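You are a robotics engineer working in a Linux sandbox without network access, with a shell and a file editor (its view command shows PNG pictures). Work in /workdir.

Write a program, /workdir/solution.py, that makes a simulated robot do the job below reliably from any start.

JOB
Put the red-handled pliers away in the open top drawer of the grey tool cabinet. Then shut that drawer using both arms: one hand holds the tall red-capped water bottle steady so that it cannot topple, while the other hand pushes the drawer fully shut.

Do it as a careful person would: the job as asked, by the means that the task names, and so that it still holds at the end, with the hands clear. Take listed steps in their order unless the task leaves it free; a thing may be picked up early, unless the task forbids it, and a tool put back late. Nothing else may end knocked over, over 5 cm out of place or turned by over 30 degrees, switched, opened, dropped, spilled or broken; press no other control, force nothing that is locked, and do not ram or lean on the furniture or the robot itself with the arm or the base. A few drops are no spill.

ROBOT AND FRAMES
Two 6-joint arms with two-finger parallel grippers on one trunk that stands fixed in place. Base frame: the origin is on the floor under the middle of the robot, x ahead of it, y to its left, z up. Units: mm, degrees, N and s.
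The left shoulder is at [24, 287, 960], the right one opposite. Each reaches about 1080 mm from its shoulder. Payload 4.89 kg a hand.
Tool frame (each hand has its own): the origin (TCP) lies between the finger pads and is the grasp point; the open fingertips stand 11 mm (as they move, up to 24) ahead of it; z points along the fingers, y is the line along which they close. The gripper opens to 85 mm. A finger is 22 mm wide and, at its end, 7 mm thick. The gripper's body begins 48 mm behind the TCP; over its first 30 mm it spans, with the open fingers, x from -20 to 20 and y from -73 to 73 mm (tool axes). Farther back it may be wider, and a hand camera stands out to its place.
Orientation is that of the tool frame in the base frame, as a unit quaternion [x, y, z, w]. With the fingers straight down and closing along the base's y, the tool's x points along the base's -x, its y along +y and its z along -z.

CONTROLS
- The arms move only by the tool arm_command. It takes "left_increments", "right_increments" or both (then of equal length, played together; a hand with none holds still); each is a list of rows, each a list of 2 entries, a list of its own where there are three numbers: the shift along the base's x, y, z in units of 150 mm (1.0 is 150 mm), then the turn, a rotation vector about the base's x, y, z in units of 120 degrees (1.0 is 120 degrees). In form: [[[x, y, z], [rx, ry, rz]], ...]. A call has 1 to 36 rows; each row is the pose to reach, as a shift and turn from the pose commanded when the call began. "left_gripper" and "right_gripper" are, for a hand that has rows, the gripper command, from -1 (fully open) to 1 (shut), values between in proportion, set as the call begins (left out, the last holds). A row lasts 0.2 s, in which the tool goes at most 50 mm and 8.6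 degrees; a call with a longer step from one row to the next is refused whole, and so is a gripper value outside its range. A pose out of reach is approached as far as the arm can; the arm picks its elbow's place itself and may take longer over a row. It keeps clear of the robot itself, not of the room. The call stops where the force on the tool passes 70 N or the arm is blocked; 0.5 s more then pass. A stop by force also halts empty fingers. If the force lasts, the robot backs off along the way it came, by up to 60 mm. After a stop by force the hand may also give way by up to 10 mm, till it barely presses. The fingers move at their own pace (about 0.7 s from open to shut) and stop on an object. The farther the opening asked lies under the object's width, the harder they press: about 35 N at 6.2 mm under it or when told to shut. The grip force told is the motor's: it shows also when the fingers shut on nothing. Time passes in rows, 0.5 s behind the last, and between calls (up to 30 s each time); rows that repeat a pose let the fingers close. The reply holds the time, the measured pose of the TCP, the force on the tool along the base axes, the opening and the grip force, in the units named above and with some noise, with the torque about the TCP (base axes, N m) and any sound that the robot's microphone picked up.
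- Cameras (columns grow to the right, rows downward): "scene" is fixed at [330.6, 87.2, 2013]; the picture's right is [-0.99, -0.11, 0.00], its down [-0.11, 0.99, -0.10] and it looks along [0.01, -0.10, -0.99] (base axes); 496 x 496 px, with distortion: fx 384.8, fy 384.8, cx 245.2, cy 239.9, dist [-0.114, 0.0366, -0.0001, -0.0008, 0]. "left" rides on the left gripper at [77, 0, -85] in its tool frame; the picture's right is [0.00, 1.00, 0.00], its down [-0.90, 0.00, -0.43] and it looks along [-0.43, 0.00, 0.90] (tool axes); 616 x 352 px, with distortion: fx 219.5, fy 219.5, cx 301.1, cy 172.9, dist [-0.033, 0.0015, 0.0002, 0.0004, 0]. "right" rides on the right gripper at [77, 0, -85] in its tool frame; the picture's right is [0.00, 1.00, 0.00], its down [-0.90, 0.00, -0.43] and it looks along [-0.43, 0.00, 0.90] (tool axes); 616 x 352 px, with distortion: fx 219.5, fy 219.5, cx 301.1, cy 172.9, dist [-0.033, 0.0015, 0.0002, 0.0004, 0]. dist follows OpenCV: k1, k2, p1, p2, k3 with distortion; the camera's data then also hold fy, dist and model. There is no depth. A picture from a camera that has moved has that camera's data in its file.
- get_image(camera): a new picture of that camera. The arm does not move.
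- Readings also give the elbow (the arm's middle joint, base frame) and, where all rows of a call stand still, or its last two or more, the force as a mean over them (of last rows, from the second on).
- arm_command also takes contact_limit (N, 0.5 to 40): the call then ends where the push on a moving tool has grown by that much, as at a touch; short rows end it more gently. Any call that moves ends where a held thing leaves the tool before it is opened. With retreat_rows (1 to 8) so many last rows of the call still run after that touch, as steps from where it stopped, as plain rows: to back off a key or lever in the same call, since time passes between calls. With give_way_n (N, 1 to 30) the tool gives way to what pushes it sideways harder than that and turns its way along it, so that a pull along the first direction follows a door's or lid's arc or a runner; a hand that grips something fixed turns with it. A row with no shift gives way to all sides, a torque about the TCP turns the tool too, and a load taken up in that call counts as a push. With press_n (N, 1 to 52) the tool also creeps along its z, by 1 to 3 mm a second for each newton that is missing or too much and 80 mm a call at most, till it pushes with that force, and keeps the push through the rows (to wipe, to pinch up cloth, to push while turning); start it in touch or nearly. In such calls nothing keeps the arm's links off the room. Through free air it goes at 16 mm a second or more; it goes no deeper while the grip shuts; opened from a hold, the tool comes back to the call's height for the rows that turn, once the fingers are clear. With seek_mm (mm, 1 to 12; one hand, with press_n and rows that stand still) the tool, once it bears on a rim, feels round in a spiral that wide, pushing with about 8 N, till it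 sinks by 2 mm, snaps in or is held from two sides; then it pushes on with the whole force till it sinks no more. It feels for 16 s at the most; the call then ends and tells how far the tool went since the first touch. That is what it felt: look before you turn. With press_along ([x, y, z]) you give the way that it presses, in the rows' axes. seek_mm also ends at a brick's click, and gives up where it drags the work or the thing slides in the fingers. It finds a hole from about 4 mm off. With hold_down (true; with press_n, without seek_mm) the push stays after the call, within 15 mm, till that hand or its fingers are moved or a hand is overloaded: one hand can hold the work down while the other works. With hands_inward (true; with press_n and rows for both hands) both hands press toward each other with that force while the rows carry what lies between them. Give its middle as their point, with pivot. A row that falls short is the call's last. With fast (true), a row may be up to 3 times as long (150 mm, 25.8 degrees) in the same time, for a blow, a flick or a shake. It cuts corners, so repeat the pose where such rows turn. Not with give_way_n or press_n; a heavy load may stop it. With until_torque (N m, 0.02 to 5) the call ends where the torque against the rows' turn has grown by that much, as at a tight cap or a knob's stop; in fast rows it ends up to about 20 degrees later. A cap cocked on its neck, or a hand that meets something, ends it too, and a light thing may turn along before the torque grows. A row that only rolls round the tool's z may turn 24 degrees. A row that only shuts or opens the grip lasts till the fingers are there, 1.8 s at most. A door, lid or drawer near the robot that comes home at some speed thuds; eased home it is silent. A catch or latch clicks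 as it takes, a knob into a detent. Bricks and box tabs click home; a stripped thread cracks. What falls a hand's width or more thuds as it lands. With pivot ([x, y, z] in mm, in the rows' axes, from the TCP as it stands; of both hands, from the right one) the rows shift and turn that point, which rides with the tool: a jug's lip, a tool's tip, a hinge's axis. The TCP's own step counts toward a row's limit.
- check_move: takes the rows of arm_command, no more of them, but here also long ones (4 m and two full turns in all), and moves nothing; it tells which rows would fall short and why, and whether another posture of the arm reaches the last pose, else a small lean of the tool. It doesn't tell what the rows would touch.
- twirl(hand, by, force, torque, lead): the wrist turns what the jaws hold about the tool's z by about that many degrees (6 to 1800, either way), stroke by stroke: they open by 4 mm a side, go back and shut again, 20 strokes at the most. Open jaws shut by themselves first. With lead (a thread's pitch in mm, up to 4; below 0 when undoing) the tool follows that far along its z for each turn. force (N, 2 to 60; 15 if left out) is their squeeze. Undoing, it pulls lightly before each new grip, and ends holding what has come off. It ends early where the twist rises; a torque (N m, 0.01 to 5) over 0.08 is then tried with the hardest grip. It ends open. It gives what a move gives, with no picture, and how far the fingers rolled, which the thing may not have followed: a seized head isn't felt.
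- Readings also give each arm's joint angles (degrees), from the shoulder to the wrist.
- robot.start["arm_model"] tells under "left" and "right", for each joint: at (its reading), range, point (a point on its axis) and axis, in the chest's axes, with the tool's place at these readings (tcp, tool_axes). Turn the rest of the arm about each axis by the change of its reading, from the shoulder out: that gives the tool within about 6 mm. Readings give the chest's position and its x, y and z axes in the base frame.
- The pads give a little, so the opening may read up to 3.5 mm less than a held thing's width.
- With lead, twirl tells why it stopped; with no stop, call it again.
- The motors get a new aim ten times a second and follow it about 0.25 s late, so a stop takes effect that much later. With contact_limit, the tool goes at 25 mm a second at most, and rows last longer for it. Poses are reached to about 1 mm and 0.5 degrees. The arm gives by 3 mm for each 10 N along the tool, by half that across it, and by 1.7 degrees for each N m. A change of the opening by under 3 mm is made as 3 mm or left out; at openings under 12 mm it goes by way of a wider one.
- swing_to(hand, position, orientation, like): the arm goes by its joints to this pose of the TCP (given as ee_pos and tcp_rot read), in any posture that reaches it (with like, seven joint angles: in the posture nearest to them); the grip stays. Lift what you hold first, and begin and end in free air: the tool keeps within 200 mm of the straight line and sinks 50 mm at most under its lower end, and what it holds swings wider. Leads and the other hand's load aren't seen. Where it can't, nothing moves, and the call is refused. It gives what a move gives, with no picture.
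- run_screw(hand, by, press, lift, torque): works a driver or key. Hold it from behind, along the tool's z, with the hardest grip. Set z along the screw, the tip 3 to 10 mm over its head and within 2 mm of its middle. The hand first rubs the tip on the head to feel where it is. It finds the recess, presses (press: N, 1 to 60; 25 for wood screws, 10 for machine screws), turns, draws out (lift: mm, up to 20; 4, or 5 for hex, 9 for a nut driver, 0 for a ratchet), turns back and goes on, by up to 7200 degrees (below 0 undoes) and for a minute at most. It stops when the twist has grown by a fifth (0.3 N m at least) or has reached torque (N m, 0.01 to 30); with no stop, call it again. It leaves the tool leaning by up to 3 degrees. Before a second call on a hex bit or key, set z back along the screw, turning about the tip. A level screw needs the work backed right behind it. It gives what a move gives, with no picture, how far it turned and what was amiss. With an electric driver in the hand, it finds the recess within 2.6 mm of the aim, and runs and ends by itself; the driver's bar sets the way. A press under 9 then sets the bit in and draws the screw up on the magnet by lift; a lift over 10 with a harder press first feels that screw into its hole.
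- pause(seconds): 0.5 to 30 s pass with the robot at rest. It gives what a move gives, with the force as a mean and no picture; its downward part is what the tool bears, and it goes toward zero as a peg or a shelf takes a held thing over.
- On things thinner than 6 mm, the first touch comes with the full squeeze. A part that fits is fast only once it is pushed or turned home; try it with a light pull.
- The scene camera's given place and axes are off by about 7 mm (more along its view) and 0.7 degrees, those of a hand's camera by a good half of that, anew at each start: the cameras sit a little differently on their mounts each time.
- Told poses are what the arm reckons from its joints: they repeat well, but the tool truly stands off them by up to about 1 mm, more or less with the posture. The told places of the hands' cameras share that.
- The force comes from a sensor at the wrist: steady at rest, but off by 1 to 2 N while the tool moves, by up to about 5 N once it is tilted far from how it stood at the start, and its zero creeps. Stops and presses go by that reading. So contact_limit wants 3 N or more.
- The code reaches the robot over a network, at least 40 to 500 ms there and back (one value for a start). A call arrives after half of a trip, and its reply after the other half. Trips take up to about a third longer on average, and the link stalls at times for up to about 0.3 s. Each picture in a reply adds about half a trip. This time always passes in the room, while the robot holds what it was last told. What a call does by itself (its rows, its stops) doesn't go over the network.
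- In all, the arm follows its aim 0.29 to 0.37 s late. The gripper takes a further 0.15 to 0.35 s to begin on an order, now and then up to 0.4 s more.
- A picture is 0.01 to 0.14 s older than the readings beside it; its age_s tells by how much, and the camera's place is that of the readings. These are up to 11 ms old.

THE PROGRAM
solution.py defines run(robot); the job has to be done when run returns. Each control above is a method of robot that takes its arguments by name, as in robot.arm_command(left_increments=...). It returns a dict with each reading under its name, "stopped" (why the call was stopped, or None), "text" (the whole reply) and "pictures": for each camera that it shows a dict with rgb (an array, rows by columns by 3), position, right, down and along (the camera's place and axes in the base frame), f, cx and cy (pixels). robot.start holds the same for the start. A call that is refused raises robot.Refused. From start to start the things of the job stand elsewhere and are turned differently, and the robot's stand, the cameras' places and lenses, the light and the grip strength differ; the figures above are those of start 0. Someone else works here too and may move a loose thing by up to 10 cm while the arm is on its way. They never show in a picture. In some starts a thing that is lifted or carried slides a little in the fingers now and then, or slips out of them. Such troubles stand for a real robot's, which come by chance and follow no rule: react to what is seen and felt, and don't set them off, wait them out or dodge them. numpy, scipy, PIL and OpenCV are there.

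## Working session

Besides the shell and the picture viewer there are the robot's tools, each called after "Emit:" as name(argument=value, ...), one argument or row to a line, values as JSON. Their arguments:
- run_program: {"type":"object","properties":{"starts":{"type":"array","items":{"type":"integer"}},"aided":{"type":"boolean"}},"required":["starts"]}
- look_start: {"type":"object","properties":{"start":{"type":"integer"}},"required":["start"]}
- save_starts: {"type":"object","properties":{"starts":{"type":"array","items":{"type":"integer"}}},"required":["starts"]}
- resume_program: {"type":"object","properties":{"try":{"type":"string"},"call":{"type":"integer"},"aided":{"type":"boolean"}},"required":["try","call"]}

Start 0 reads:
t: 0.0
left_ee_pos: [438.7, 179.7, 1243.7]
left_tcp_rot: [0.0, 1.0, 0.0, 0.0]
left_contact_force: [0.0, 0.0, 0.0]
left_moment: [0.0, 0.0, 0.0]
left_width: 85.1
left_grip_force: 0.0
left_joint angles: [15.0, -6.8, 0.0, 81.4, 74.7, 90.0, 15.0]
left_elbow: [10.0, 426.0, 1381.8]
right_ee_pos: [483.0, -284.1, 1235.3]
right_tcp_rot: [0.0, 1.0, 0.0, 0.0]
right_contact_force: [0.0, 0.0, 0.0]
right_moment: [0.0, 0.0, 0.0]
right_width: 85.1
right_grip_force: 0.2
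right_joint angles: [0.3, -7.6, 0.0, 83.4, 75.8, 90.0, 0.2]
right_elbow: [4.0, -413.1, 1381.0]
chest position: [0.0, -0.2, 959.9]
chest axes: [[1.0, 0.0, 0.0], [0.0, 1.0, 0.0], [0.0, 0.0, 1.0]]
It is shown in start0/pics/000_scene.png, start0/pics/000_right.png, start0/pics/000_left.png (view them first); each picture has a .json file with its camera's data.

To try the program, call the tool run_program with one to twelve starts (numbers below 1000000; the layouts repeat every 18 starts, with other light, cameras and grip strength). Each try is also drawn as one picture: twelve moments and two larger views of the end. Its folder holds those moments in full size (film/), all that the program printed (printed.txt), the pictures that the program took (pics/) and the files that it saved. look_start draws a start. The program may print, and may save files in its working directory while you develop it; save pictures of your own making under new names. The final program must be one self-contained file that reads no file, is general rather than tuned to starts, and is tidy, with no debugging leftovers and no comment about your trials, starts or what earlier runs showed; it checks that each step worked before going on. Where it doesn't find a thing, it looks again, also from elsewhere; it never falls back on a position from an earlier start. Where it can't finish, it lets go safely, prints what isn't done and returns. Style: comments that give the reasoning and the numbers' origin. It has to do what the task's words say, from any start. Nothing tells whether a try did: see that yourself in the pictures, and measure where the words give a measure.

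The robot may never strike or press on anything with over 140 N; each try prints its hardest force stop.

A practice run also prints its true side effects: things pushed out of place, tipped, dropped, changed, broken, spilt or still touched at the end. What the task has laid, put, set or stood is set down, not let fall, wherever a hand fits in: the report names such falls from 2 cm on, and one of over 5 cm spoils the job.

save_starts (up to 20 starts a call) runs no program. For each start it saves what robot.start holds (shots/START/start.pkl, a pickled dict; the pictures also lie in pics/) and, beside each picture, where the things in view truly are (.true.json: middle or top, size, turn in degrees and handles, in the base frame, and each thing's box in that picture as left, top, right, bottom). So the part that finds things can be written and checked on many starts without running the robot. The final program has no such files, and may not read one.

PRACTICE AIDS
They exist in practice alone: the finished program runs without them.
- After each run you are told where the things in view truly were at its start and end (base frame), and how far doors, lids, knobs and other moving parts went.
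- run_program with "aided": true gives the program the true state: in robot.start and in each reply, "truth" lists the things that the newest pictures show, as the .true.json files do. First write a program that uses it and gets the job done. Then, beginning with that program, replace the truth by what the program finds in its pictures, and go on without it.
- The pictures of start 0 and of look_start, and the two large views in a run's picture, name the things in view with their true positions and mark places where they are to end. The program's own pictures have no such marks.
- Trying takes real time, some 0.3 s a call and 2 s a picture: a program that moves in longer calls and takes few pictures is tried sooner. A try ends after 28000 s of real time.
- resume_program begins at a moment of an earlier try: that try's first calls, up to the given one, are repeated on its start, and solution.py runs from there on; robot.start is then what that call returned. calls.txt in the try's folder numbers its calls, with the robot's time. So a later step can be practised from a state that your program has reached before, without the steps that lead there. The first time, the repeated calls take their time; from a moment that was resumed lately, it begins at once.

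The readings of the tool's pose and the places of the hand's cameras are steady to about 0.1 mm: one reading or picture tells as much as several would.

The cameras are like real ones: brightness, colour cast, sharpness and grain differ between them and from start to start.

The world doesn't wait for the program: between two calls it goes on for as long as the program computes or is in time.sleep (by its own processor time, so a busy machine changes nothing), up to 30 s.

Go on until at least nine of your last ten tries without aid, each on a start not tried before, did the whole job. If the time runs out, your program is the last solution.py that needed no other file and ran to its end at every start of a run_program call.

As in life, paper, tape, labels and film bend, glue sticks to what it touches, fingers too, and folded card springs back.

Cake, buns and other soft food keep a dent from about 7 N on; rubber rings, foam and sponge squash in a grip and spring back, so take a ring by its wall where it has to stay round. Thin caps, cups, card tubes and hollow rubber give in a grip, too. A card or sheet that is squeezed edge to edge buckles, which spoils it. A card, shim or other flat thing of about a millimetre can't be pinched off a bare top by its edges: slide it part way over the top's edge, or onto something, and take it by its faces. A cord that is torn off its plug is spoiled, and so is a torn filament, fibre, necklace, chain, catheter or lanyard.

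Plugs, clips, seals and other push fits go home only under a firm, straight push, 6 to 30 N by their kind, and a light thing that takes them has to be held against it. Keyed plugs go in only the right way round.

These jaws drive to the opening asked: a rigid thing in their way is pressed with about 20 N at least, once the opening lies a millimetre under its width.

```bash
cd /workdir; ls -laR . | head -50; cat start0/pics/*.json; nproc; python3 -c "import cv2, numpy, scipy; print(cv2.__version__, numpy.__version__, scipy.__version__)"; pip list 2>/dev/null
```

```text
.:
total 16
drwxr-xr-x  4 agent agent 4096 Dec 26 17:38 .
drwxr-xr-x 22 root  root  4096 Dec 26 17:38 ..
drwxr-xr-x  2 agent agent 4096 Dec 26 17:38 pics
drwxr-xr-x  3 agent agent 4096 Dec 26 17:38 start0

./pics:
total 8
drwxr-xr-x 2 agent agent 4096 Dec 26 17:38 .
drwxr-xr-x 4 agent agent 4096 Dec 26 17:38 ..

./start0:
total 12
drwxr-xr-x 3 agent agent 4096 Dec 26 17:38 .
drwxr-xr-x 4 agent agent 4096 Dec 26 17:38 ..
drwxr-xr-x 2 agent agent 4096 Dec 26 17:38 pics

./start0/pics:
total 904
drwxr-xr-x 2 agent agent   4096 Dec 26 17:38 .
drwxr-xr-x 3 agent agent   4096 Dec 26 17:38 ..
-rw-r--r-- 1 agent agent    269 Jan  1  1970 000_left.json
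-rw-r--r-- 1 agent agent 267806 Jan  1  1970 000_left.png
-rw-r--r-- 1 agent agent    269 Jan  1  1970 000_right.json
-rw-r--r-- 1 agent agent 294850 Jan  1  1970 000_right.png
-rw-r--r-- 1 agent agent    274 Jan  1  1970 000_scene.json
-rw-r--r-- 1 agent agent 339139 Jan  1  1970 000_scene.png
{"position": [362.4, 179.5, 1329.2], "right": [0.0001, 1.0, -0.0017], "down": [0.9024, 0.0006, 0.4309], "along": [0.4309, -0.0016, -0.9024], "f": 219.5, "cx": 301.1, "cy": 172.9, "fy": 219.5, "dist": [-0.033, 0.0015, 0.0002, 0.0004, 0], "model": "radial", "age_s": 0.1}{"position": [406.9, -284.4, 1319.8], "right": [0.0, 1.0, -0.0009], "down": [0.9026, 0.0005, 0.4304], "along": [0.4304, -0.0008, -0.9026], "f": 219.5, "cx": 301.1, "cy": 172.9, "fy": 219.5, "dist": [-0.033, 0.0015, 0.0002, 0.0004, 0], "model": "radial", "age_s": 0.074}{"position": [330.6, 87.2, 2013.0], "right": [-0.9942, -0.1076, 0.0], "down": [-0.1071, 0.9891, -0.101], "along": [0.0109, -0.1005, -0.9949], "f": 384.8, "cx": 245.2, "cy": 239.9, "fy": 384.8, "dist": [-0.114, 0.0366, -0.0001, -0.0008, 0], "model": "radial", "age_s": 0.076}2
4.12.0 2.3.5 1.16.1
```

View /workdir/start0/pics/000_scene.png

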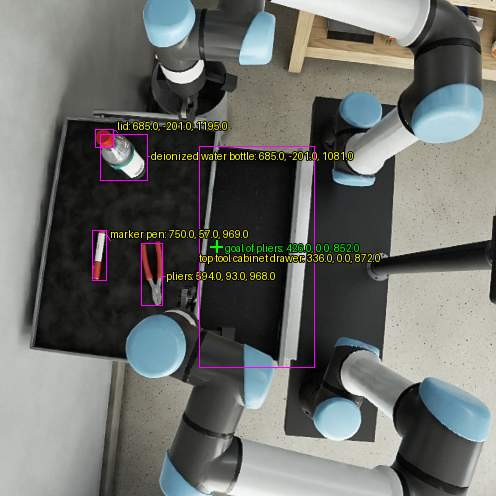

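View /workdir/start0/pics/000_right.png

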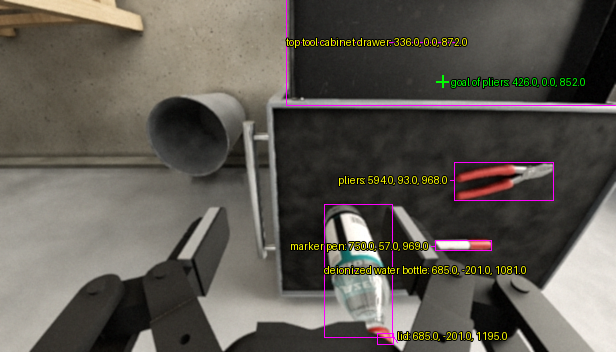

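View /workdir/start0/pics/000_left.png

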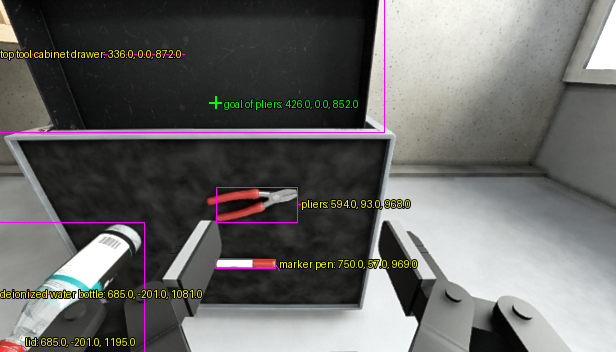

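Emit:
save_starts(
  starts=[0,1,2,3,4,5,6,7,8,9,10,11,12,13,14,15,16,17],
)

```text
shots/0: start.pkl, pics/000_scene.true.json, pics/000_right.true.json, pics/000_left.true.json
shots/1: start.pkl, pics/000_scene.true.json, pics/000_right.true.json, pics/000_left.true.json
shots/2: start.pkl, pics/000_scene.true.json, pics/000_right.true.json, pics/000_left.true.json
shots/3: start.pkl, pics/000_scene.true.json, pics/000_right.true.json, pics/000_left.true.json
shots/4: start.pkl, pics/000_scene.true.json, pics/000_right.true.json, pics/000_left.true.json
shots/5: start.pkl, pics/000_scene.true.json, pics/000_right.true.json, pics/000_left.true.json
shots/6: start.pkl, pics/000_scene.true.json, pics/000_right.true.json, pics/000_left.true.json
shots/7: start.pkl, pics/000_scene.true.json, pics/000_right.true.json, pics/000_left.true.json
shots/8: start.pkl, pics/000_scene.true.json, pics/000_right.true.json, pics/000_left.true.json
shots/9: start.pkl, pics/000_scene.true.json, pics/000_right.true.json, pics/000_left.true.json
shots/10: start.pkl, pics/000_scene.true.json, pics/000_right.true.json, pics/000_left.true.json
shots/11: start.pkl, pics/000_scene.true.json, pics/000_right.true.json, pics/000_left.true.json
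shots/12: start.pkl, pics/000_scene.true.json, pics/000_right.true.json, pics/000_left.true.json
shots/13: start.pkl, pics/000_scene.true.json, pics/000_right.true.json, pics/000_left.true.json
shots/14: start.pkl, pics/000_scene.true.json, pics/000_right.true.json, pics/000_left.true.json
shots/15: start.pkl, pics/000_scene.true.json, pics/000_right.true.json, pics/000_left.true.json
shots/16: start.pkl, pics/000_scene.true.json, pics/000_right.true.json, pics/000_left.true.json
shots/17: start.pkl, pics/000_scene.true.json, pics/000_right.true.json, pics/000_left.true.json
```

```bash
cd /workdir; ls shots/0 shots/0/pics; cat shots/0/pics/000_scene.true.json; echo; python3 -c "
import pickle
s=pickle.load(open('shots/0/start.pkl','rb'))
for k,v in s.items():
    if k=='pictures':
        for c,p in v.items(): print(c,{a:(b.shape if hasattr(b,'shape') and a=='rgb' else b) for a,b in p.items()})
    else: print(k,repr(v))
"
```

```text
shots/0:
pics
start.pkl

shots/0/pics:
000_left.json
000_left.png
000_left.true.json
000_right.json
000_right.png
000_right.true.json
000_scene.json
000_scene.png
000_scene.true.json
{"time_s": 0.0, "things": [{"name": "pliers", "centre": [594.0, 93.0, 968.0], "size": [173.0, 40.0, 16.0], "yaw": 105.0, "tilt": 1, "foot_top_z": [958.0, 977.0], "handles": [[597.0, 52.0, 967.0]], "box": [141, 243, 162, 305]}, {"name": "top tool cabinet drawer inside", "top": [426.0, 0.0, 852.0], "size": [600.0, 402.0], "yaw": -90.0}, {"name": "deionized water bottle", "centre": [685.0, -201.0, 1081.0], "size": [76.0, 76.0, 243.0], "yaw": 121.0, "tilt": 0, "foot_top_z": [960.0, 1203.0], "box": [100, 134, 147, 180]}, {"name": "top tool cabinet drawer", "centre": [336.0, 0.0, 872.0], "handles": [[173.0, 0.0, 912.0]], "moves": "slides", "axis": [-1.0, 0.0, 0.0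], "now": 250.0, "shut_open": [0.0, 375.0], "box": [199, 146, 314, 367]}, {"name": "lid", "centre": [685.0, -201.0, 1195.0], "size": [35.0, 35.0, 22.0], "yaw": 121.0, "tilt": 0, "foot_top_z": [1184.0, 1206.0], "box": [95, 129, 113, 147]}, {"name": "marker pen", "centre": [750.0, 57.0, 969.0], "size": [135.0, 20.0, 18.0], "yaw": 90.0, "tilt": 0, "foot_top_z": [960.0, 978.0], "box": [92, 230, 106, 280]}]}
stopped None
text 't: 0.0\nleft_ee_pos: [438.7, 179.7, 1243.7]\nleft_tcp_rot: [0.0, 1.0, 0.0, 0.0]\nleft_contact_force: [0.0, 0.0, 0.0]\nleft_moment: [0.0, 0.0, 0.0]\nleft_width: 85.1\nleft_grip_force: 0.0\nleft_joint angles: [15.0, -6.8, 0.0, 81.4, 74.7, 90.0, 15.0]\nleft_elbow: [10.0, 426.0, 1381.8]\nright_ee_pos: [483.0, -284.1, 1235.3]\nright_tcp_rot: [0.0, 1.0, 0.0, 0.0]\nright_contact_force: [0.0, 0.0, 0.0]\nright_moment: [0.0, 0.0, 0.0]\nright_width: 85.1\nright_grip_force: 0.2\nright_joint angles: [0.3, -7.6, 0.0, 83.4, 75.8, 90.0, 0.2]\nright_elbow: [4.0, -413.1, 1381.0]\nchest position: [0.0, -0.2, 959.9]\nchest axes: [[1.0, 0.0, 0.0], [0.0, 1.0, 0.0], [0.0, 0.0, 1.0]]'
t 0.0
left_ee_pos [438.7, 179.7, 1243.7]
left_tcp_rot [0.0, 1.0, 0.0, 0.0]
left_contact_force [0.0, 0.0, 0.0]
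left_moment [0.0, 0.0, 0.0]
left_width 85.1
left_grip_force 0.0
left_joint angles [15.0, -6.8, 0.0, 81.4, 74.7, 90.0, 15.0]
left_elbow [10.0, 426.0, 1381.8]
right_ee_pos [483.0, -284.1, 1235.3]
right_tcp_rot [0.0, 1.0, 0.0, 0.0]
right_contact_force [0.0, 0.0, 0.0]
right_moment [0.0, 0.0, 0.0]
right_width 85.1
right_grip_force 0.2
right_joint angles [0.3, -7.6, 0.0, 83.4, 75.8, 90.0, 0.2]
right_elbow [4.0, -413.1, 1381.0]
chest position [0.0, -0.2, 959.9]
chest axes [[1.0, 0.0, 0.0], [0.0, 1.0, 0.0], [0.0, 0.0, 1.0]]
scene {'position': array([ 330.6,   87.2, 2013. ]), 'right': array([-0.9942, -0.1076,  0.    ]), 'down': array([-0.1071,  0.9891, -0.101 ]), 'along': array([ 0.0109, -0.1005, -0.9949]), 'f': 384.8, 'cx': 245.2, 'cy': 239.9, 'fy': 384.8, 'dist': array([-1.14e-01,  3.66e-02, -1.00e-04, -8.00e-04,  0.00e+00]), 'model': 'radial', 'age_s': 0.076, 'rgb': (496, 496, 3)}
right {'position': array([ 406.9, -284.4, 1319.8]), 'right': array([ 0.e+00,  1.e+00, -9.e-04]), 'down': array([9.026e-01, 5.000e-04, 4.304e-01]), 'along': array([ 4.304e-01, -8.000e-04, -9.026e-01]), 'f': 219.5, 'cx': 301.1, 'cy': 172.9, 'fy': 219.5, 'dist': array([-0.033 ,  0.0015,  0.0002,  0.0004,  0.    ]), 'model': 'radial', 'age_s': 0.074, 'rgb': (352, 616, 3)}
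left {'position': array([ 362.4,  179.5, 1329.2]), 'right': array([ 1.0e-04,  1.0e+00, -1.7e-03]), 'down': array([9.024e-01, 6.000e-04, 4.309e-01]), 'along': array([ 0.4309, -0.0016, -0.9024]), 'f': 219.5, 'cx': 301.1, 'cy': 172.9, 'fy': 219.5, 'dist': array([-0.033 ,  0.0015,  0.0002,  0.0004,  0.    ]), 'model': 'radial', 'age_s': 0.1, 'rgb': (352, 616, 3)}
arm_model {'left': {'at': [15.0, -6.77, 0.0, 81.42, 74.67, 89.99, 15.01], 'range': [[-170.0, 170.0], [-95.0, 112.0], [0.0, 0.0], [2.0, 164.0], [-66.0, 273.0], [-170.0, 170.0], [-175.0, 175.0]], 'point': [[60.0, 420.0, 0.0], [24.3, 286.7, 0.0], [24.3, 286.7, 0.0], [9.8, 426.2, 422.0], [374.9, 328.4, 525.8], [342.0, 205.7, 525.8], [438.7, 179.8, 425.9]], 'axis': [[0.0, 0.0, -1.0], [0.2588, 0.9659, 0.0], [0.0, 0.0, 0.0], [0.2588, 0.9659, 0.0], [-0.2588, -0.9659, 0.0], [0.9659, -0.2588, 0.0004], [-0.0003, 0.0003, 1.0]], 'slides': [False, False, False, False, False, False, False], 'tcp': [438.7, 179.7, 283.8], 'tool_axes': [[-1.0, -0.0002, -0.0003], [-0.0002, 1.0, -0.0003], [0.0003, -0.0003, -1.0]]}, 'right': {'at': [0.25, -7.62, 0.0, 83.4, 75.78, 89.99, 0.24], 'range': [[-170.0, 170.0], [-95.0, 112.0], [0.0, 0.0], [2.0, 164.0], [-66.0, 273.0], [-170.0, 170.0], [-175.0, 175.0]], 'point': [[60.0, -420.0, 0.0], [59.4, -282.0, 0.0], [59.4, -282.0, 0.0], [3.6, -413.3, 421.3], [383.6, -411.6, 517.5], [383.1, -284.6, 517.5], [483.1, -284.1, 417.5]], 'axis': [[0.0, 0.0, 1.0], [-0.0044, 1.0, 0.0], [0.0, 0.0, 0.0], [-0.0044, 1.0, 0.0], [0.0044, -1.0, 0.0], [-1.0, -0.0044, 0.0001], [-0.0001, 0.0002, -1.0]], 'slides': [False, False, False, False, False, False, False], 'tcp': [483.1, -284.1, 275.4], 'tool_axes': [[-1.0, -0.0002, 0.0001], [-0.0002, 1.0, 0.0002], [-0.0001, 0.0002, -1.0]]}}
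```

```bash
cd /workdir; mkdir -p tmp; python3 -c "
import cv2,numpy as np
for part in range(3):
    ims=[cv2.imread(f'shots/{i}/pics/000_scene.png') for i in range(part*6,part*6+6)]
    for i,im in enumerate(ims): cv2.putText(im,str(i+part*6),(5,25),0,0.9,(0,255,255),2)
    cv2.imwrite(f'tmp/scene{part}.png',np.vstack([np.hstack(ims[:3]),np.hstack(ims[3:])]))
"
```

```text
(no output)
```

View /workdir/tmp/scene0.png

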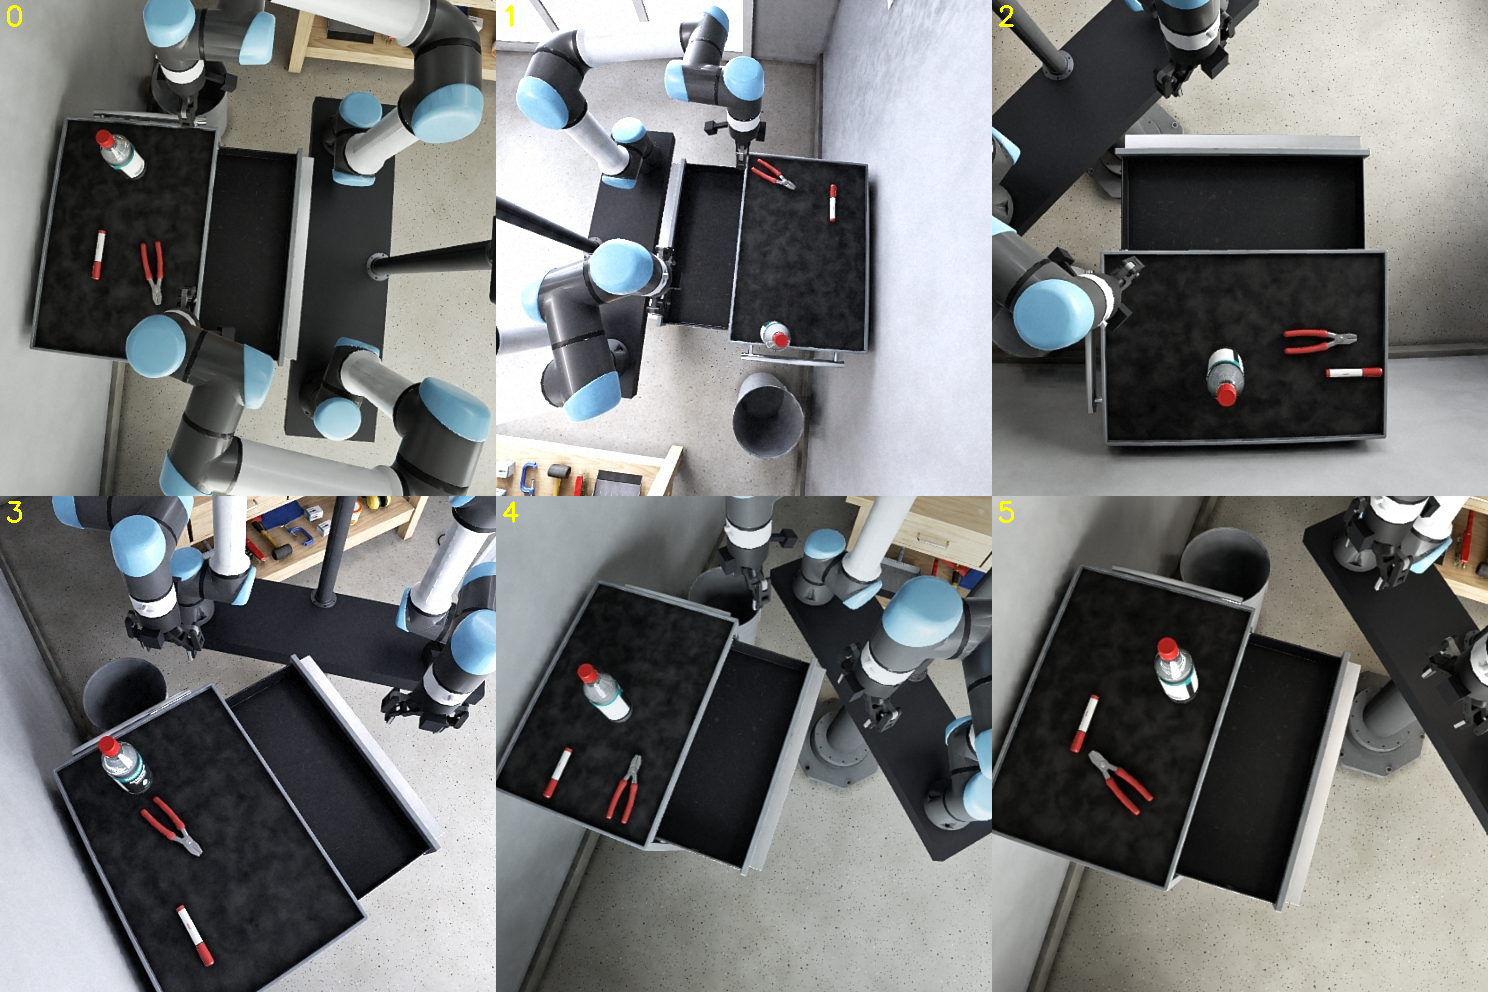

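View /workdir/tmp/scene1.png

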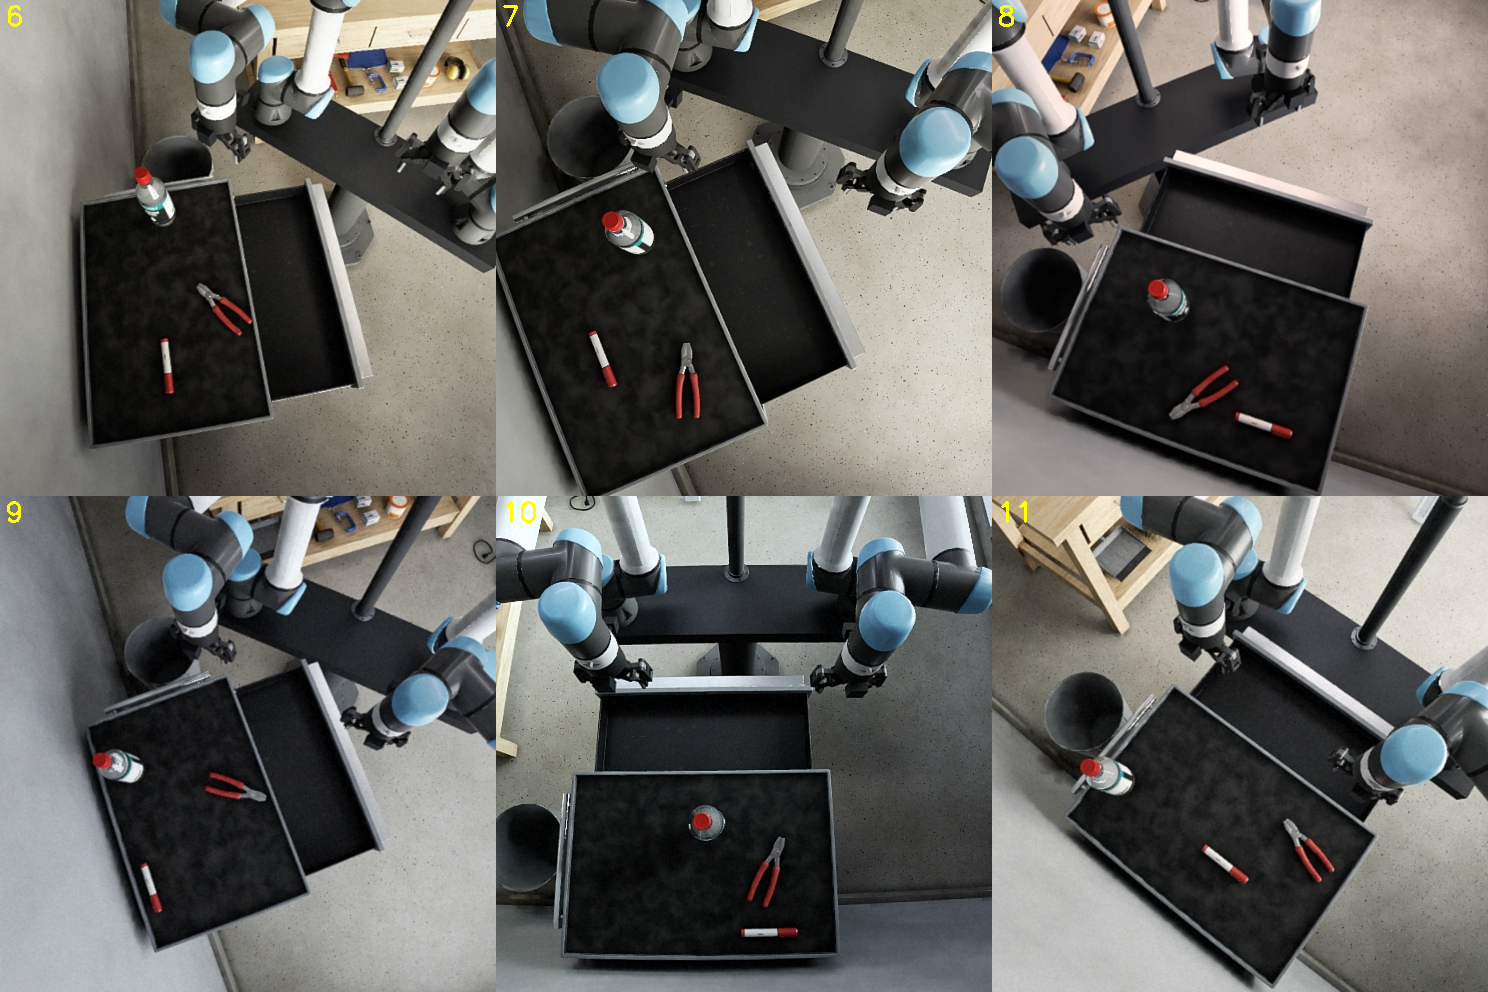

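View /workdir/tmp/scene2.png

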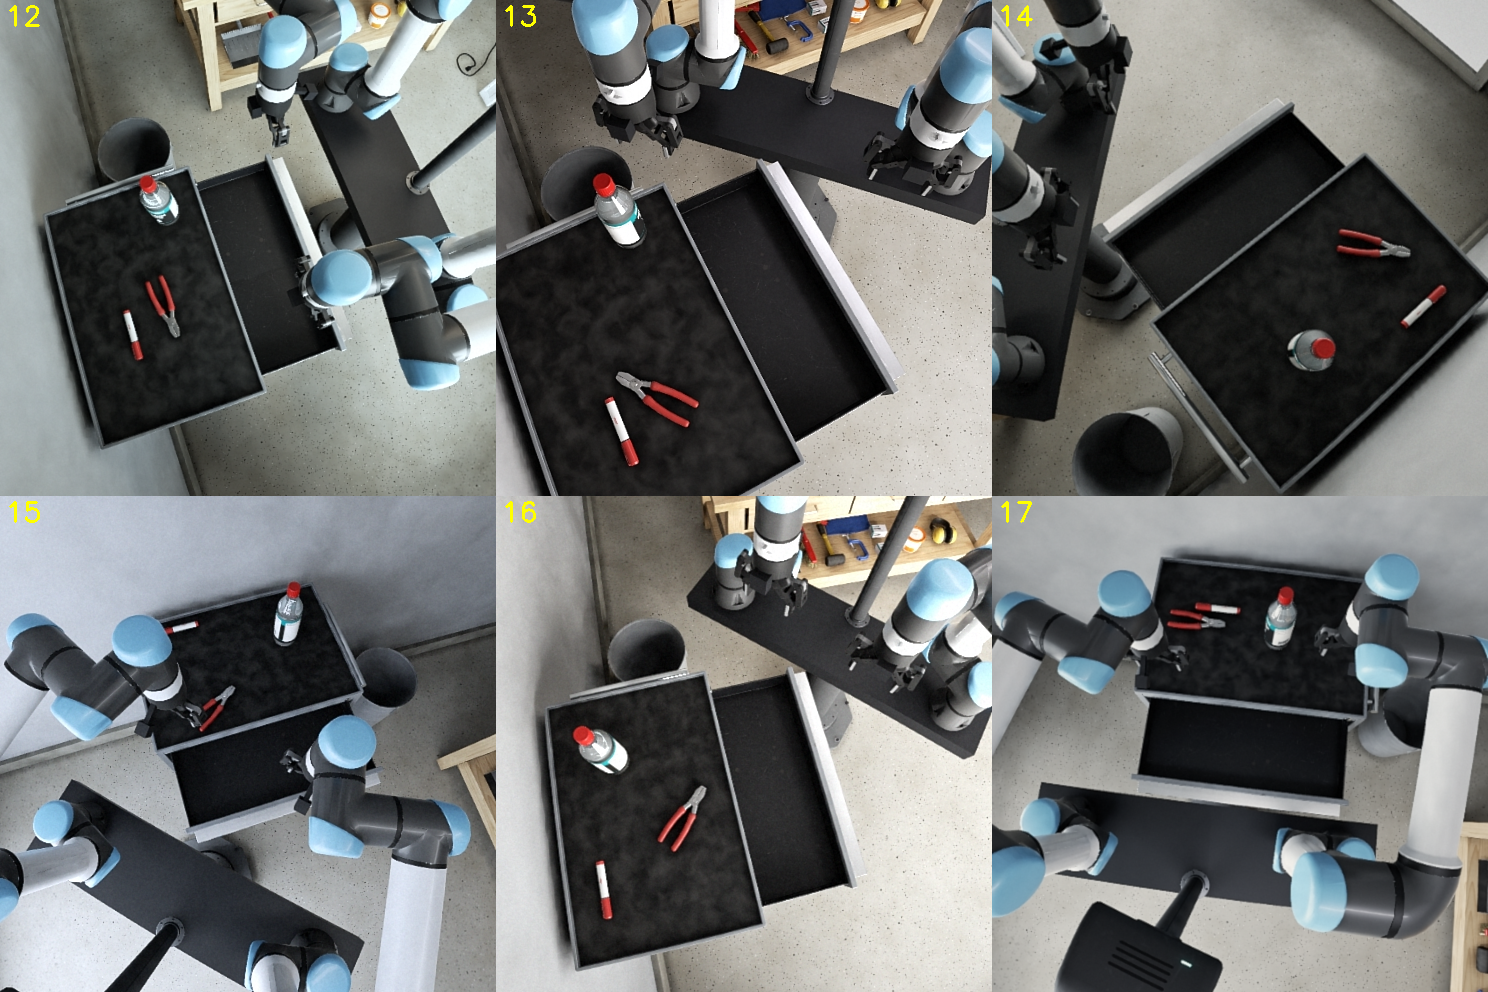

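```bash
cd /workdir; python3 -c "
import json,pickle
for i in range(18):
    s=pickle.load(open(f'shots/{i}/start.pkl','rb'))
    print('==',i,'L',s['left_ee_pos'],'R',s['right_ee_pos'],'chest',s['chest position'], 'cam',s['pictures']['scene']['position'],s['pictures']['scene']['f'])
    T={}
    for c in ['scene','left','right']:
        for t in json.load(open(f'shots/{i}/pics/000_{c}.true.json'))['things']: T[t['name']]=t
    for n,t in T.items():
        if n=='lid': continue
        print('   ',n[-14:],t.get('centre',t.get('top')),t.get('size',''),t.get('yaw',''),t.get('handles',''),t.get('axis',''),t.get('now',''))
"
```

```text
== 0 L [438.7, 179.7, 1243.7] R [483.0, -284.1, 1235.3] chest [0.0, -0.2, 959.9] cam [ 330.6   87.2 2013. ] 384.8
    pliers [594.0, 93.0, 968.0] [173.0, 40.0, 16.0] 105.0 [[597.0, 52.0, 967.0]]  
     drawer inside [426.0, 0.0, 852.0] [600.0, 402.0] -90.0   
    d water bottle [685.0, -201.0, 1081.0] [76.0, 76.0, 243.0] 121.0   
    cabinet drawer [336.0, 0.0, 872.0]   [[173.0, 0.0, 912.0]] [-1.0, 0.0, 0.0] 250.0
    marker pen [750.0, 57.0, 969.0] [135.0, 20.0, 18.0] 90.0   
== 1 L [503.9, 246.0, 1229.4] R [364.3, -134.3, 1287.2] chest [-0.1, 0.0, 960.1] cam [ 531.9 -174.8 1977.3] 299.8
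    pliers [612.0, 295.0, 968.0] [173.0, 40.0, 16.0] -29.0 [[580.0, 321.0, 967.0]]  
     drawer inside [476.0, 50.0, 852.0] [600.0, 402.0] -90.0   
    d water bottle [645.0, -245.0, 1081.0] [76.0, 76.0, 243.0] 170.0   
    cabinet drawer [386.0, 50.0, 872.0]   [[223.0, 50.0, 912.0]] [-1.0, 0.0, 0.0] 250.0
    marker pen [832.0, 220.0, 969.0] [135.0, 20.0, 18.0] 90.0   
== 2 L [364.3, 134.2, 1290.7] R [514.3, -224.0, 1220.3] chest [0.0, -0.0, 959.9] cam [ 599.7  -41.1 1969. ] 430.7
    pliers [921.0, -36.0, 968.0] [173.0, 40.0, 16.0] 48.0 [[888.0, -61.0, 967.0]]  
     drawer inside [619.0, 17.0, 852.0] [600.0, 402.0] -135.0   
    d water bottle [789.0, -225.0, 1081.0] [76.0, 76.0, 243.0] 6.0   
    cabinet drawer [556.0, 80.0, 872.0]   [[441.0, 196.0, 912.0]] [-0.71, 0.71, 0.0] 250.0
== 3 L [520.2, 208.6, 1207.8] R [479.9, -289.6, 1223.5] chest [-0.2, -0.0, 960.2] cam [ 899.9  -24.7 1944.1] 428.5
    pliers [796.0, -234.0, 968.0] [173.0, 40.0, 16.0] 61.0 [[769.0, -266.0, 967.0]]  
     drawer inside [619.0, 17.0, 852.0] [600.0, 402.0] -135.0   
    d water bottle [696.0, -351.0, 1081.0] [76.0, 76.0, 243.0] 160.0   
    cabinet drawer [556.0, 80.0, 872.0]   [[441.0, 196.0, 912.0]] [-0.71, 0.71, 0.0] 250.0
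== 4 L [368.4, 121.1, 1297.1] R [432.1, -196.4, 1270.9] chest [-0.1, -0.1, 959.9] cam [ 663.7  263.3 1946.8] 391.6
    pliers [858.0, 7.0, 968.0] [173.0, 40.0, 16.0] -132.0 [[890.0, 32.0, 967.0]]  
     drawer inside [619.0, -54.0, 852.0] [600.0, 402.0] -135.0   
    d water bottle [809.0, -207.0, 1081.0] [76.0, 76.0, 243.0] -59.0   
    cabinet drawer [556.0, 10.0, 872.0]   [[441.0, 125.0, 912.0]] [-0.71, 0.71, 0.0] 250.0
== 5 L [374.4, 101.6, 1296.2] R [351.6, -163.9, 1283.9] chest [-0.1, -0.0, 959.9] cam [ 769.   128.4 1965.7] 457.3
    pliers [931.0, -102.0, 968.0] [173.0, 40.0, 16.0] -72.0 [[925.0, -62.0, 967.0]]  
     drawer inside [690.0, -54.0, 852.0] [600.0, 402.0] -135.0   
    d water bottle [716.0, -221.0, 1081.0] [76.0, 76.0, 243.0] 16.0   
    cabinet drawer [627.0, 10.0, 872.0]   [[511.0, 125.0, 912.0]] [-0.71, 0.71, 0.0] 250.0
== 6 L [364.9, 132.5, 1268.8] R [525.0, -282.8, 1213.4] chest [0.0, -0.1, 959.9] cam [ 891.6   54.9 1940. ] 365.5
    pliers [792.0, -103.0, 968.0] [173.0, 40.0, 16.0] -96.0 [[804.0, -63.0, 967.0]]  
     drawer inside [690.0, -54.0, 852.0] [600.0, 402.0] -135.0   
    d water bottle [681.0, -404.0, 1081.0] [76.0, 76.0, 243.0] 103.0   
    cabinet drawer [627.0, 10.0, 872.0]   [[511.0, 125.0, 912.0]] [-0.71, 0.71, 0.0] 250.0
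== 7 L [446.8, 159.5, 1225.4] R [512.6, -225.7, 1212.6] chest [-0.1, 0.1, 960.1] cam [ 710.8    7.4 1999.9] 434.9
    pliers [920.0, -39.0, 968.0] [173.0, 40.0, 16.0] -158.0 [[961.0, -31.0, 967.0]]  
     drawer inside [690.0, -54.0, 852.0] [600.0, 402.0] -135.0   
    d water bottle [658.0, -277.0, 1081.0] [76.0, 76.0, 243.0] -25.0   
    cabinet drawer [627.0, 10.0, 872.0]   [[511.0, 125.0, 912.0]] [-0.71, 0.71, 0.0] 250.0
== 8 L [435.9, 187.1, 1238.1] R [488.7, -272.8, 1194.5] chest [0.0, -0.0, 960.1] cam [ 862.1 -128.2 1951.6] 394.4
    pliers [876.0, -230.0, 968.0] [173.0, 40.0, 16.0] -83.0 [[878.0, -189.0, 967.0]]  
     drawer inside [619.0, 17.0, 852.0] [600.0, 402.0] -135.0   
    d water bottle [662.0, -200.0, 1081.0] [76.0, 76.0, 243.0] 130.0   
    cabinet drawer [556.0, 80.0, 872.0]   [[441.0, 196.0, 912.0]] [-0.71, 0.71, 0.0] 250.0
== 9 L [466.6, 84.8, 1192.0] R [455.3, -326.2, 1231.9] chest [-0.1, -0.2, 960.1] cam [ 725.8  -97.9 2018. ] 364.8
    pliers [712.0, -143.0, 968.0] [173.0, 40.0, 16.0] 98.0 [[711.0, -184.0, 967.0]]  
     drawer inside [619.0, -54.0, 852.0] [600.0, 402.0] -135.0   
    d water bottle [780.0, -444.0, 1081.0] [76.0, 76.0, 243.0] 52.0   
    cabinet drawer [556.0, 10.0, 872.0]   [[441.0, 125.0, 912.0]] [-0.71, 0.71, 0.0] 250.0
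== 10 L [514.2, 222.9, 1191.2] R [504.9, -245.0, 1207.3] chest [0.1, 0.0, 959.9] cam [ 808.5   -5.  1953.8] 382.3
    pliers [910.0, 80.0, 968.0] [173.0, 40.0, 16.0] 157.0 [[944.0, 58.0, 967.0]]  
     drawer inside [626.0, -100.0, 852.0] [600.0, 402.0] -90.0   
    d water bottle [791.0, -73.0, 1081.0] [76.0, 76.0, 243.0] -171.0   
    cabinet drawer [536.0, -100.0, 872.0]   [[373.0, -100.0, 912.0]] [-1.0, 0.0, 0.0] 250.0
== 11 L [442.5, 170.8, 1218.0] R [420.1, -219.3, 1247.2] chest [-0.1, -0.1, 960.0] cam [ 669.8   41.5 2028.4] 405.1
    pliers [587.0, 208.0, 968.0] [173.0, 40.0, 16.0] -107.0 [[606.0, 244.0, 967.0]]  
     drawer inside [426.0, 0.0, 852.0] [600.0, 402.0] -90.0   
    d water bottle [750.0, -279.0, 1081.0] [76.0, 76.0, 243.0] 42.0   
    cabinet drawer [336.0, 0.0, 872.0]   [[173.0, 0.0, 912.0]] [-1.0, 0.0, 0.0] 250.0
    marker pen [750.0, 67.0, 969.0] [135.0, 20.0, 18.0] 90.0   
== 12 L [507.1, 238.4, 1204.9] R [449.2, -153.5, 1216.1] chest [-0.1, 0.0, 960.0] cam [ 659.9  255.5 1994.6] 372.8
    pliers [851.0, 139.0, 968.0] [173.0, 40.0, 16.0] 96.0 [[847.0, 98.0, 967.0]]  
     drawer inside [626.0, 100.0, 852.0] [600.0, 402.0] -90.0   
    d water bottle [762.0, -119.0, 1081.0] [76.0, 76.0, 243.0] 146.0   
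    cabinet drawer [536.0, 100.0, 872.0]   [[373.0, 100.0, 912.0]] [-1.0, 0.0, 0.0] 250.0
== 13 L [435.7, 187.4, 1250.8] R [500.2, -252.4, 1236.1] chest [0.1, 0.0, 960.0] cam [ 871.6   34.  1907. ] 451.0
    pliers [880.0, -120.0, 968.0] [173.0, 40.0, 16.0] -98.0 [[893.0, -81.0, 967.0]]  
     drawer inside [655.0, -19.0, 852.0] [600.0, 402.0] -135.0   
    d water bottle [580.0, -305.0, 1081.0] [76.0, 76.0, 243.0] -132.0   
    cabinet drawer [591.0, 45.0, 872.0]   [[476.0, 160.0, 912.0]] [-0.71, 0.71, 0.0] 250.0
== 14 L [370.8, 115.6, 1266.3] R [348.3, -170.2, 1282.7] chest [-0.0, 0.2, 959.9] cam [ 654.3 -339.7 1895.3] 411.8
    pliers [938.0, -58.0, 968.0] [173.0, 40.0, 16.0] -6.0 [[899.0, -46.0, 967.0]]  
     drawer inside [655.0, -19.0, 852.0] [600.0, 402.0] -135.0   
    d water bottle [788.0, -306.0, 1081.0] [76.0, 76.0, 243.0] 103.0   
    cabinet drawer [591.0, 45.0, 872.0]   [[476.0, 160.0, 912.0]] [-0.71, 0.71, 0.0] 250.0
== 15 L [436.8, 184.1, 1256.9] R [454.7, -135.8, 1212.5] chest [-0.0, 0.1, 960.1] cam [ 271.2  -65.7 1946.4] 338.2
    pliers [577.0, 188.0, 968.0] [173.0, 40.0, 16.0] -14.0 [[540.0, 205.0, 967.0]]  
     drawer inside [584.0, 18.0, 852.0] [600.0, 402.0] -45.0   
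    d water bottle [911.0, 114.0, 1081.0] [76.0, 76.0, 243.0] 89.0   
    cabinet drawer [521.0, -45.0, 872.0]   [[405.0, -161.0, 912.0]] [-0.71, -0.71, 0.0] 250.0
== 16 L [372.7, 107.9, 1255.4] R [357.0, -152.2, 1293.2] chest [-0.1, 0.0, 959.9] cam [ 807.    44.6 1962.1] 388.7
    pliers [799.0, -98.0, 968.0] [173.0, 40.0, 16.0] 180.0 [[839.0, -106.0, 967.0]]  
     drawer inside [655.0, -19.0, 852.0] [600.0, 402.0] -135.0   
    d water bottle [776.0, -341.0, 1081.0] [76.0, 76.0, 243.0] -36.0   
    cabinet drawer [591.0, 45.0, 872.0]   [[476.0, 160.0, 912.0]] [-0.71, 0.71, 0.0] 250.0
== 17 L [461.0, 112.7, 1205.6] R [527.8, -297.6, 1226.2] chest [0.0, 0.1, 960.0] cam [ 152.9 -109.  1993.8] 371.8
    pliers [691.0, 89.0, 968.0] [173.0, 40.0, 16.0] -92.0 [[701.0, 129.0, 967.0]]  
     drawer inside [426.0, -100.0, 852.0] [600.0, 402.0] -90.0   
    d water bottle [674.0, -158.0, 1081.0] [76.0, 76.0, 243.0] -179.0   
    cabinet drawer [336.0, -100.0, 872.0]   [[173.0, -100.0, 912.0]] [-1.0, 0.0, 0.0] 250.0
    marker pen [750.0, 31.0, 969.0] [135.0, 20.0, 18.0] 90.0   
```

```bash
cd /workdir; python3 -c "
import cv2,numpy as np
rows=[]
for i in [2,10,12,15]:
    rows.append(np.hstack([cv2.imread(f'shots/{i}/pics/000_{c}.png') for c in ['left','right']]))
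print([r.shape for r in rows])
w=max(r.shape[1] for r in rows)
cv2.imwrite('tmp/hands.png',np.vstack([np.pad(r,((0,0),(0,w-r.shape[1]),(0,0))) for r in rows]))
import pickle
for i in range(18):
    s=pickle.load(open(f'shots/{i}/start.pkl','rb'))
    print(i,[(c,p['rgb'].shape[:2],p['f'],p['dist'][0]) for c,p in s['pictures'].items()], s['left_tcp_rot'],s['right_tcp_rot'], np.round(s['pictures']['left']['position']-s['left_ee_pos'],1), s['pictures']['left']['along'])
"
```

```text
[(352, 1232, 3), (352, 1232, 3), (352, 1232, 3), (352, 1232, 3)]
0 [('scene', (496, 496), 384.8, np.float64(-0.114)), ('right', (352, 616), 219.5, np.float64(-0.033)), ('left', (352, 616), 219.5, np.float64(-0.033))] [0.0, 1.0, 0.0, 0.0] [0.0, 1.0, 0.0, 0.0] [-76.3  -0.2  85.5] [ 0.4309 -0.0016 -0.9024]
1 [('scene', (496, 496), 299.8, np.float64(-0.114)), ('right', (352, 616), 219.5, np.float64(-0.033)), ('left', (352, 616), 219.5, np.float64(-0.033))] [-0.001, 1.0, -0.003, 0.001] [0.0, 1.0, 0.0, 0.0] [-76.5  -0.2  85.1] [ 0.4309 -0.0032 -0.9025]
2 [('scene', (496, 496), 430.7, np.float64(-0.114)), ('right', (352, 616), 219.5, np.float64(-0.033)), ('left', (352, 616), 219.5, np.float64(-0.033))] [0.0, 1.0, 0.0, 0.0] [-0.001, 1.0, 0.0, -0.001] [-76.6   1.   85.6] [ 0.4298 -0.0014 -0.903 ]
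3 [('scene', (496, 496), 428.5, np.float64(-0.114)), ('right', (352, 616), 219.5, np.float64(-0.033)), ('left', (352, 616), 219.5, np.float64(-0.033))] [0.0, 1.0, 0.0, 0.0] [0.0, 1.0, 0.0, 0.0] [-77.    0.6  85.1] [ 4.303e-01  5.000e-04 -9.027e-01]
4 [('scene', (496, 496), 391.6, np.float64(-0.114)), ('right', (352, 616), 219.5, np.float64(-0.033)), ('left', (352, 616), 219.5, np.float64(-0.033))] [0.001, 1.0, 0.0, 0.0] [0.0, 1.0, 0.0, 0.0] [-77.4  -0.4  85.4] [ 4.285e-01 -9.000e-04 -9.035e-01]
5 [('scene', (496, 496), 457.3, np.float64(-0.114)), ('right', (352, 616), 219.5, np.float64(-0.033)), ('left', (352, 616), 219.5, np.float64(-0.033))] [0.0, 1.0, 0.0, 0.0] [0.0, 1.0, 0.0, -0.001] [-76.3   0.5  85.6] [ 4.308e-01 -3.000e-04 -9.024e-01]
6 [('scene', (496, 496), 365.5, np.float64(-0.114)), ('right', (352, 616), 219.5, np.float64(-0.033)), ('left', (352, 616), 219.5, np.float64(-0.033))] [0.0, 1.0, 0.0, 0.0] [0.001, 1.0, 0.001, 0.001] [-77.    0.8  85.2] [ 4.302e-01  7.000e-04 -9.027e-01]
7 [('scene', (496, 496), 434.9, np.float64(-0.114)), ('right', (352, 616), 219.5, np.float64(-0.033)), ('left', (352, 616), 219.5, np.float64(-0.033))] [0.0, 1.0, 0.0, 0.0] [0.001, 1.0, 0.0, 0.0] [-75.9  -0.1  85.8] [ 0.4312  0.     -0.9022]
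8 [('scene', (496, 496), 394.4, np.float64(-0.114)), ('right', (352, 616), 219.5, np.float64(-0.033)), ('left', (352, 616), 219.5, np.float64(-0.033))] [0.001, 1.0, 0.0, 0.001] [0.0, 1.0, 0.0, -0.001] [-76.1   0.   85.2] [ 0.4311 -0.0018 -0.9023]
9 [('scene', (496, 496), 364.8, np.float64(-0.114)), ('right', (352, 616), 219.5, np.float64(-0.033)), ('left', (352, 616), 219.5, np.float64(-0.033))] [0.0, 1.0, 0.0, -0.001] [0.0, 1.0, 0.001, 0.0] [-77.2  -0.8  85.6] [ 4.297e-01 -8.000e-04 -9.030e-01]
10 [('scene', (496, 496), 382.3, np.float64(-0.114)), ('right', (352, 616), 219.5, np.float64(-0.033)), ('left', (352, 616), 219.5, np.float64(-0.033))] [0.0, 1.0, 0.0, 0.0] [0.001, 1.0, 0.0, 0.0] [-76.9  -0.8  85.8] [ 4.313e-01  1.000e-04 -9.022e-01]
11 [('scene', (496, 496), 405.1, np.float64(-0.114)), ('right', (352, 616), 219.5, np.float64(-0.033)), ('left', (352, 616), 219.5, np.float64(-0.033))] [0.0, 1.0, 0.0, 0.0] [-0.001, 1.0, 0.0, 0.0] [-76.1   0.5  85.5] [ 4.313e-01 -9.000e-04 -9.022e-01]
12 [('scene', (496, 496), 372.8, np.float64(-0.114)), ('right', (352, 616), 219.5, np.float64(-0.033)), ('left', (352, 616), 219.5, np.float64(-0.033))] [0.0, 1.0, 0.0, 0.0] [0.001, 1.0, 0.001, 0.002] [-75.9   0.1  85.6] [ 0.4308 -0.0022 -0.9025]
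13 [('scene', (496, 496), 451.0, np.float64(-0.114)), ('right', (352, 616), 219.5, np.float64(-0.033)), ('left', (352, 616), 219.5, np.float64(-0.033))] [0.0, 1.0, 0.0, 0.0] [0.0, 1.0, 0.0, 0.0] [-77.6  -0.2  85.2] [ 4.317e-01 -2.000e-04 -9.020e-01]
14 [('scene', (496, 496), 411.8, np.float64(-0.114)), ('right', (352, 616), 219.5, np.float64(-0.033)), ('left', (352, 616), 219.5, np.float64(-0.033))] [-0.002, 1.0, 0.0, -0.002] [0.0, 1.0, 0.0, 0.0] [-76.3   0.1  83.1] [ 0.4274  0.0013 -0.904 ]
15 [('scene', (496, 496), 338.2, np.float64(-0.114)), ('right', (352, 616), 219.5, np.float64(-0.033)), ('left', (352, 616), 219.5, np.float64(-0.033))] [0.0, 1.0, 0.0, 0.001] [0.0, 1.0, 0.0, 0.001] [-77.2   1.   85.6] [ 0.4321  0.0018 -0.9019]
16 [('scene', (496, 496), 388.7, np.float64(-0.114)), ('right', (352, 616), 219.5, np.float64(-0.033)), ('left', (352, 616), 219.5, np.float64(-0.033))] [0.0, 1.0, 0.0, 0.0] [0.0, 1.0, 0.0, 0.0] [-76.4   1.1  85.2] [ 4.297e-01  2.000e-04 -9.029e-01]
17 [('scene', (496, 496), 371.8, np.float64(-0.114)), ('right', (352, 616), 219.5, np.float64(-0.033)), ('left', (352, 616), 219.5, np.float64(-0.033))] [0.0, 1.0, 0.0, 0.0] [-0.001, 1.0, 0.0, 0.001] [-76.9   0.6  85.5] [ 0.4305 -0.0011 -0.9026]
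```

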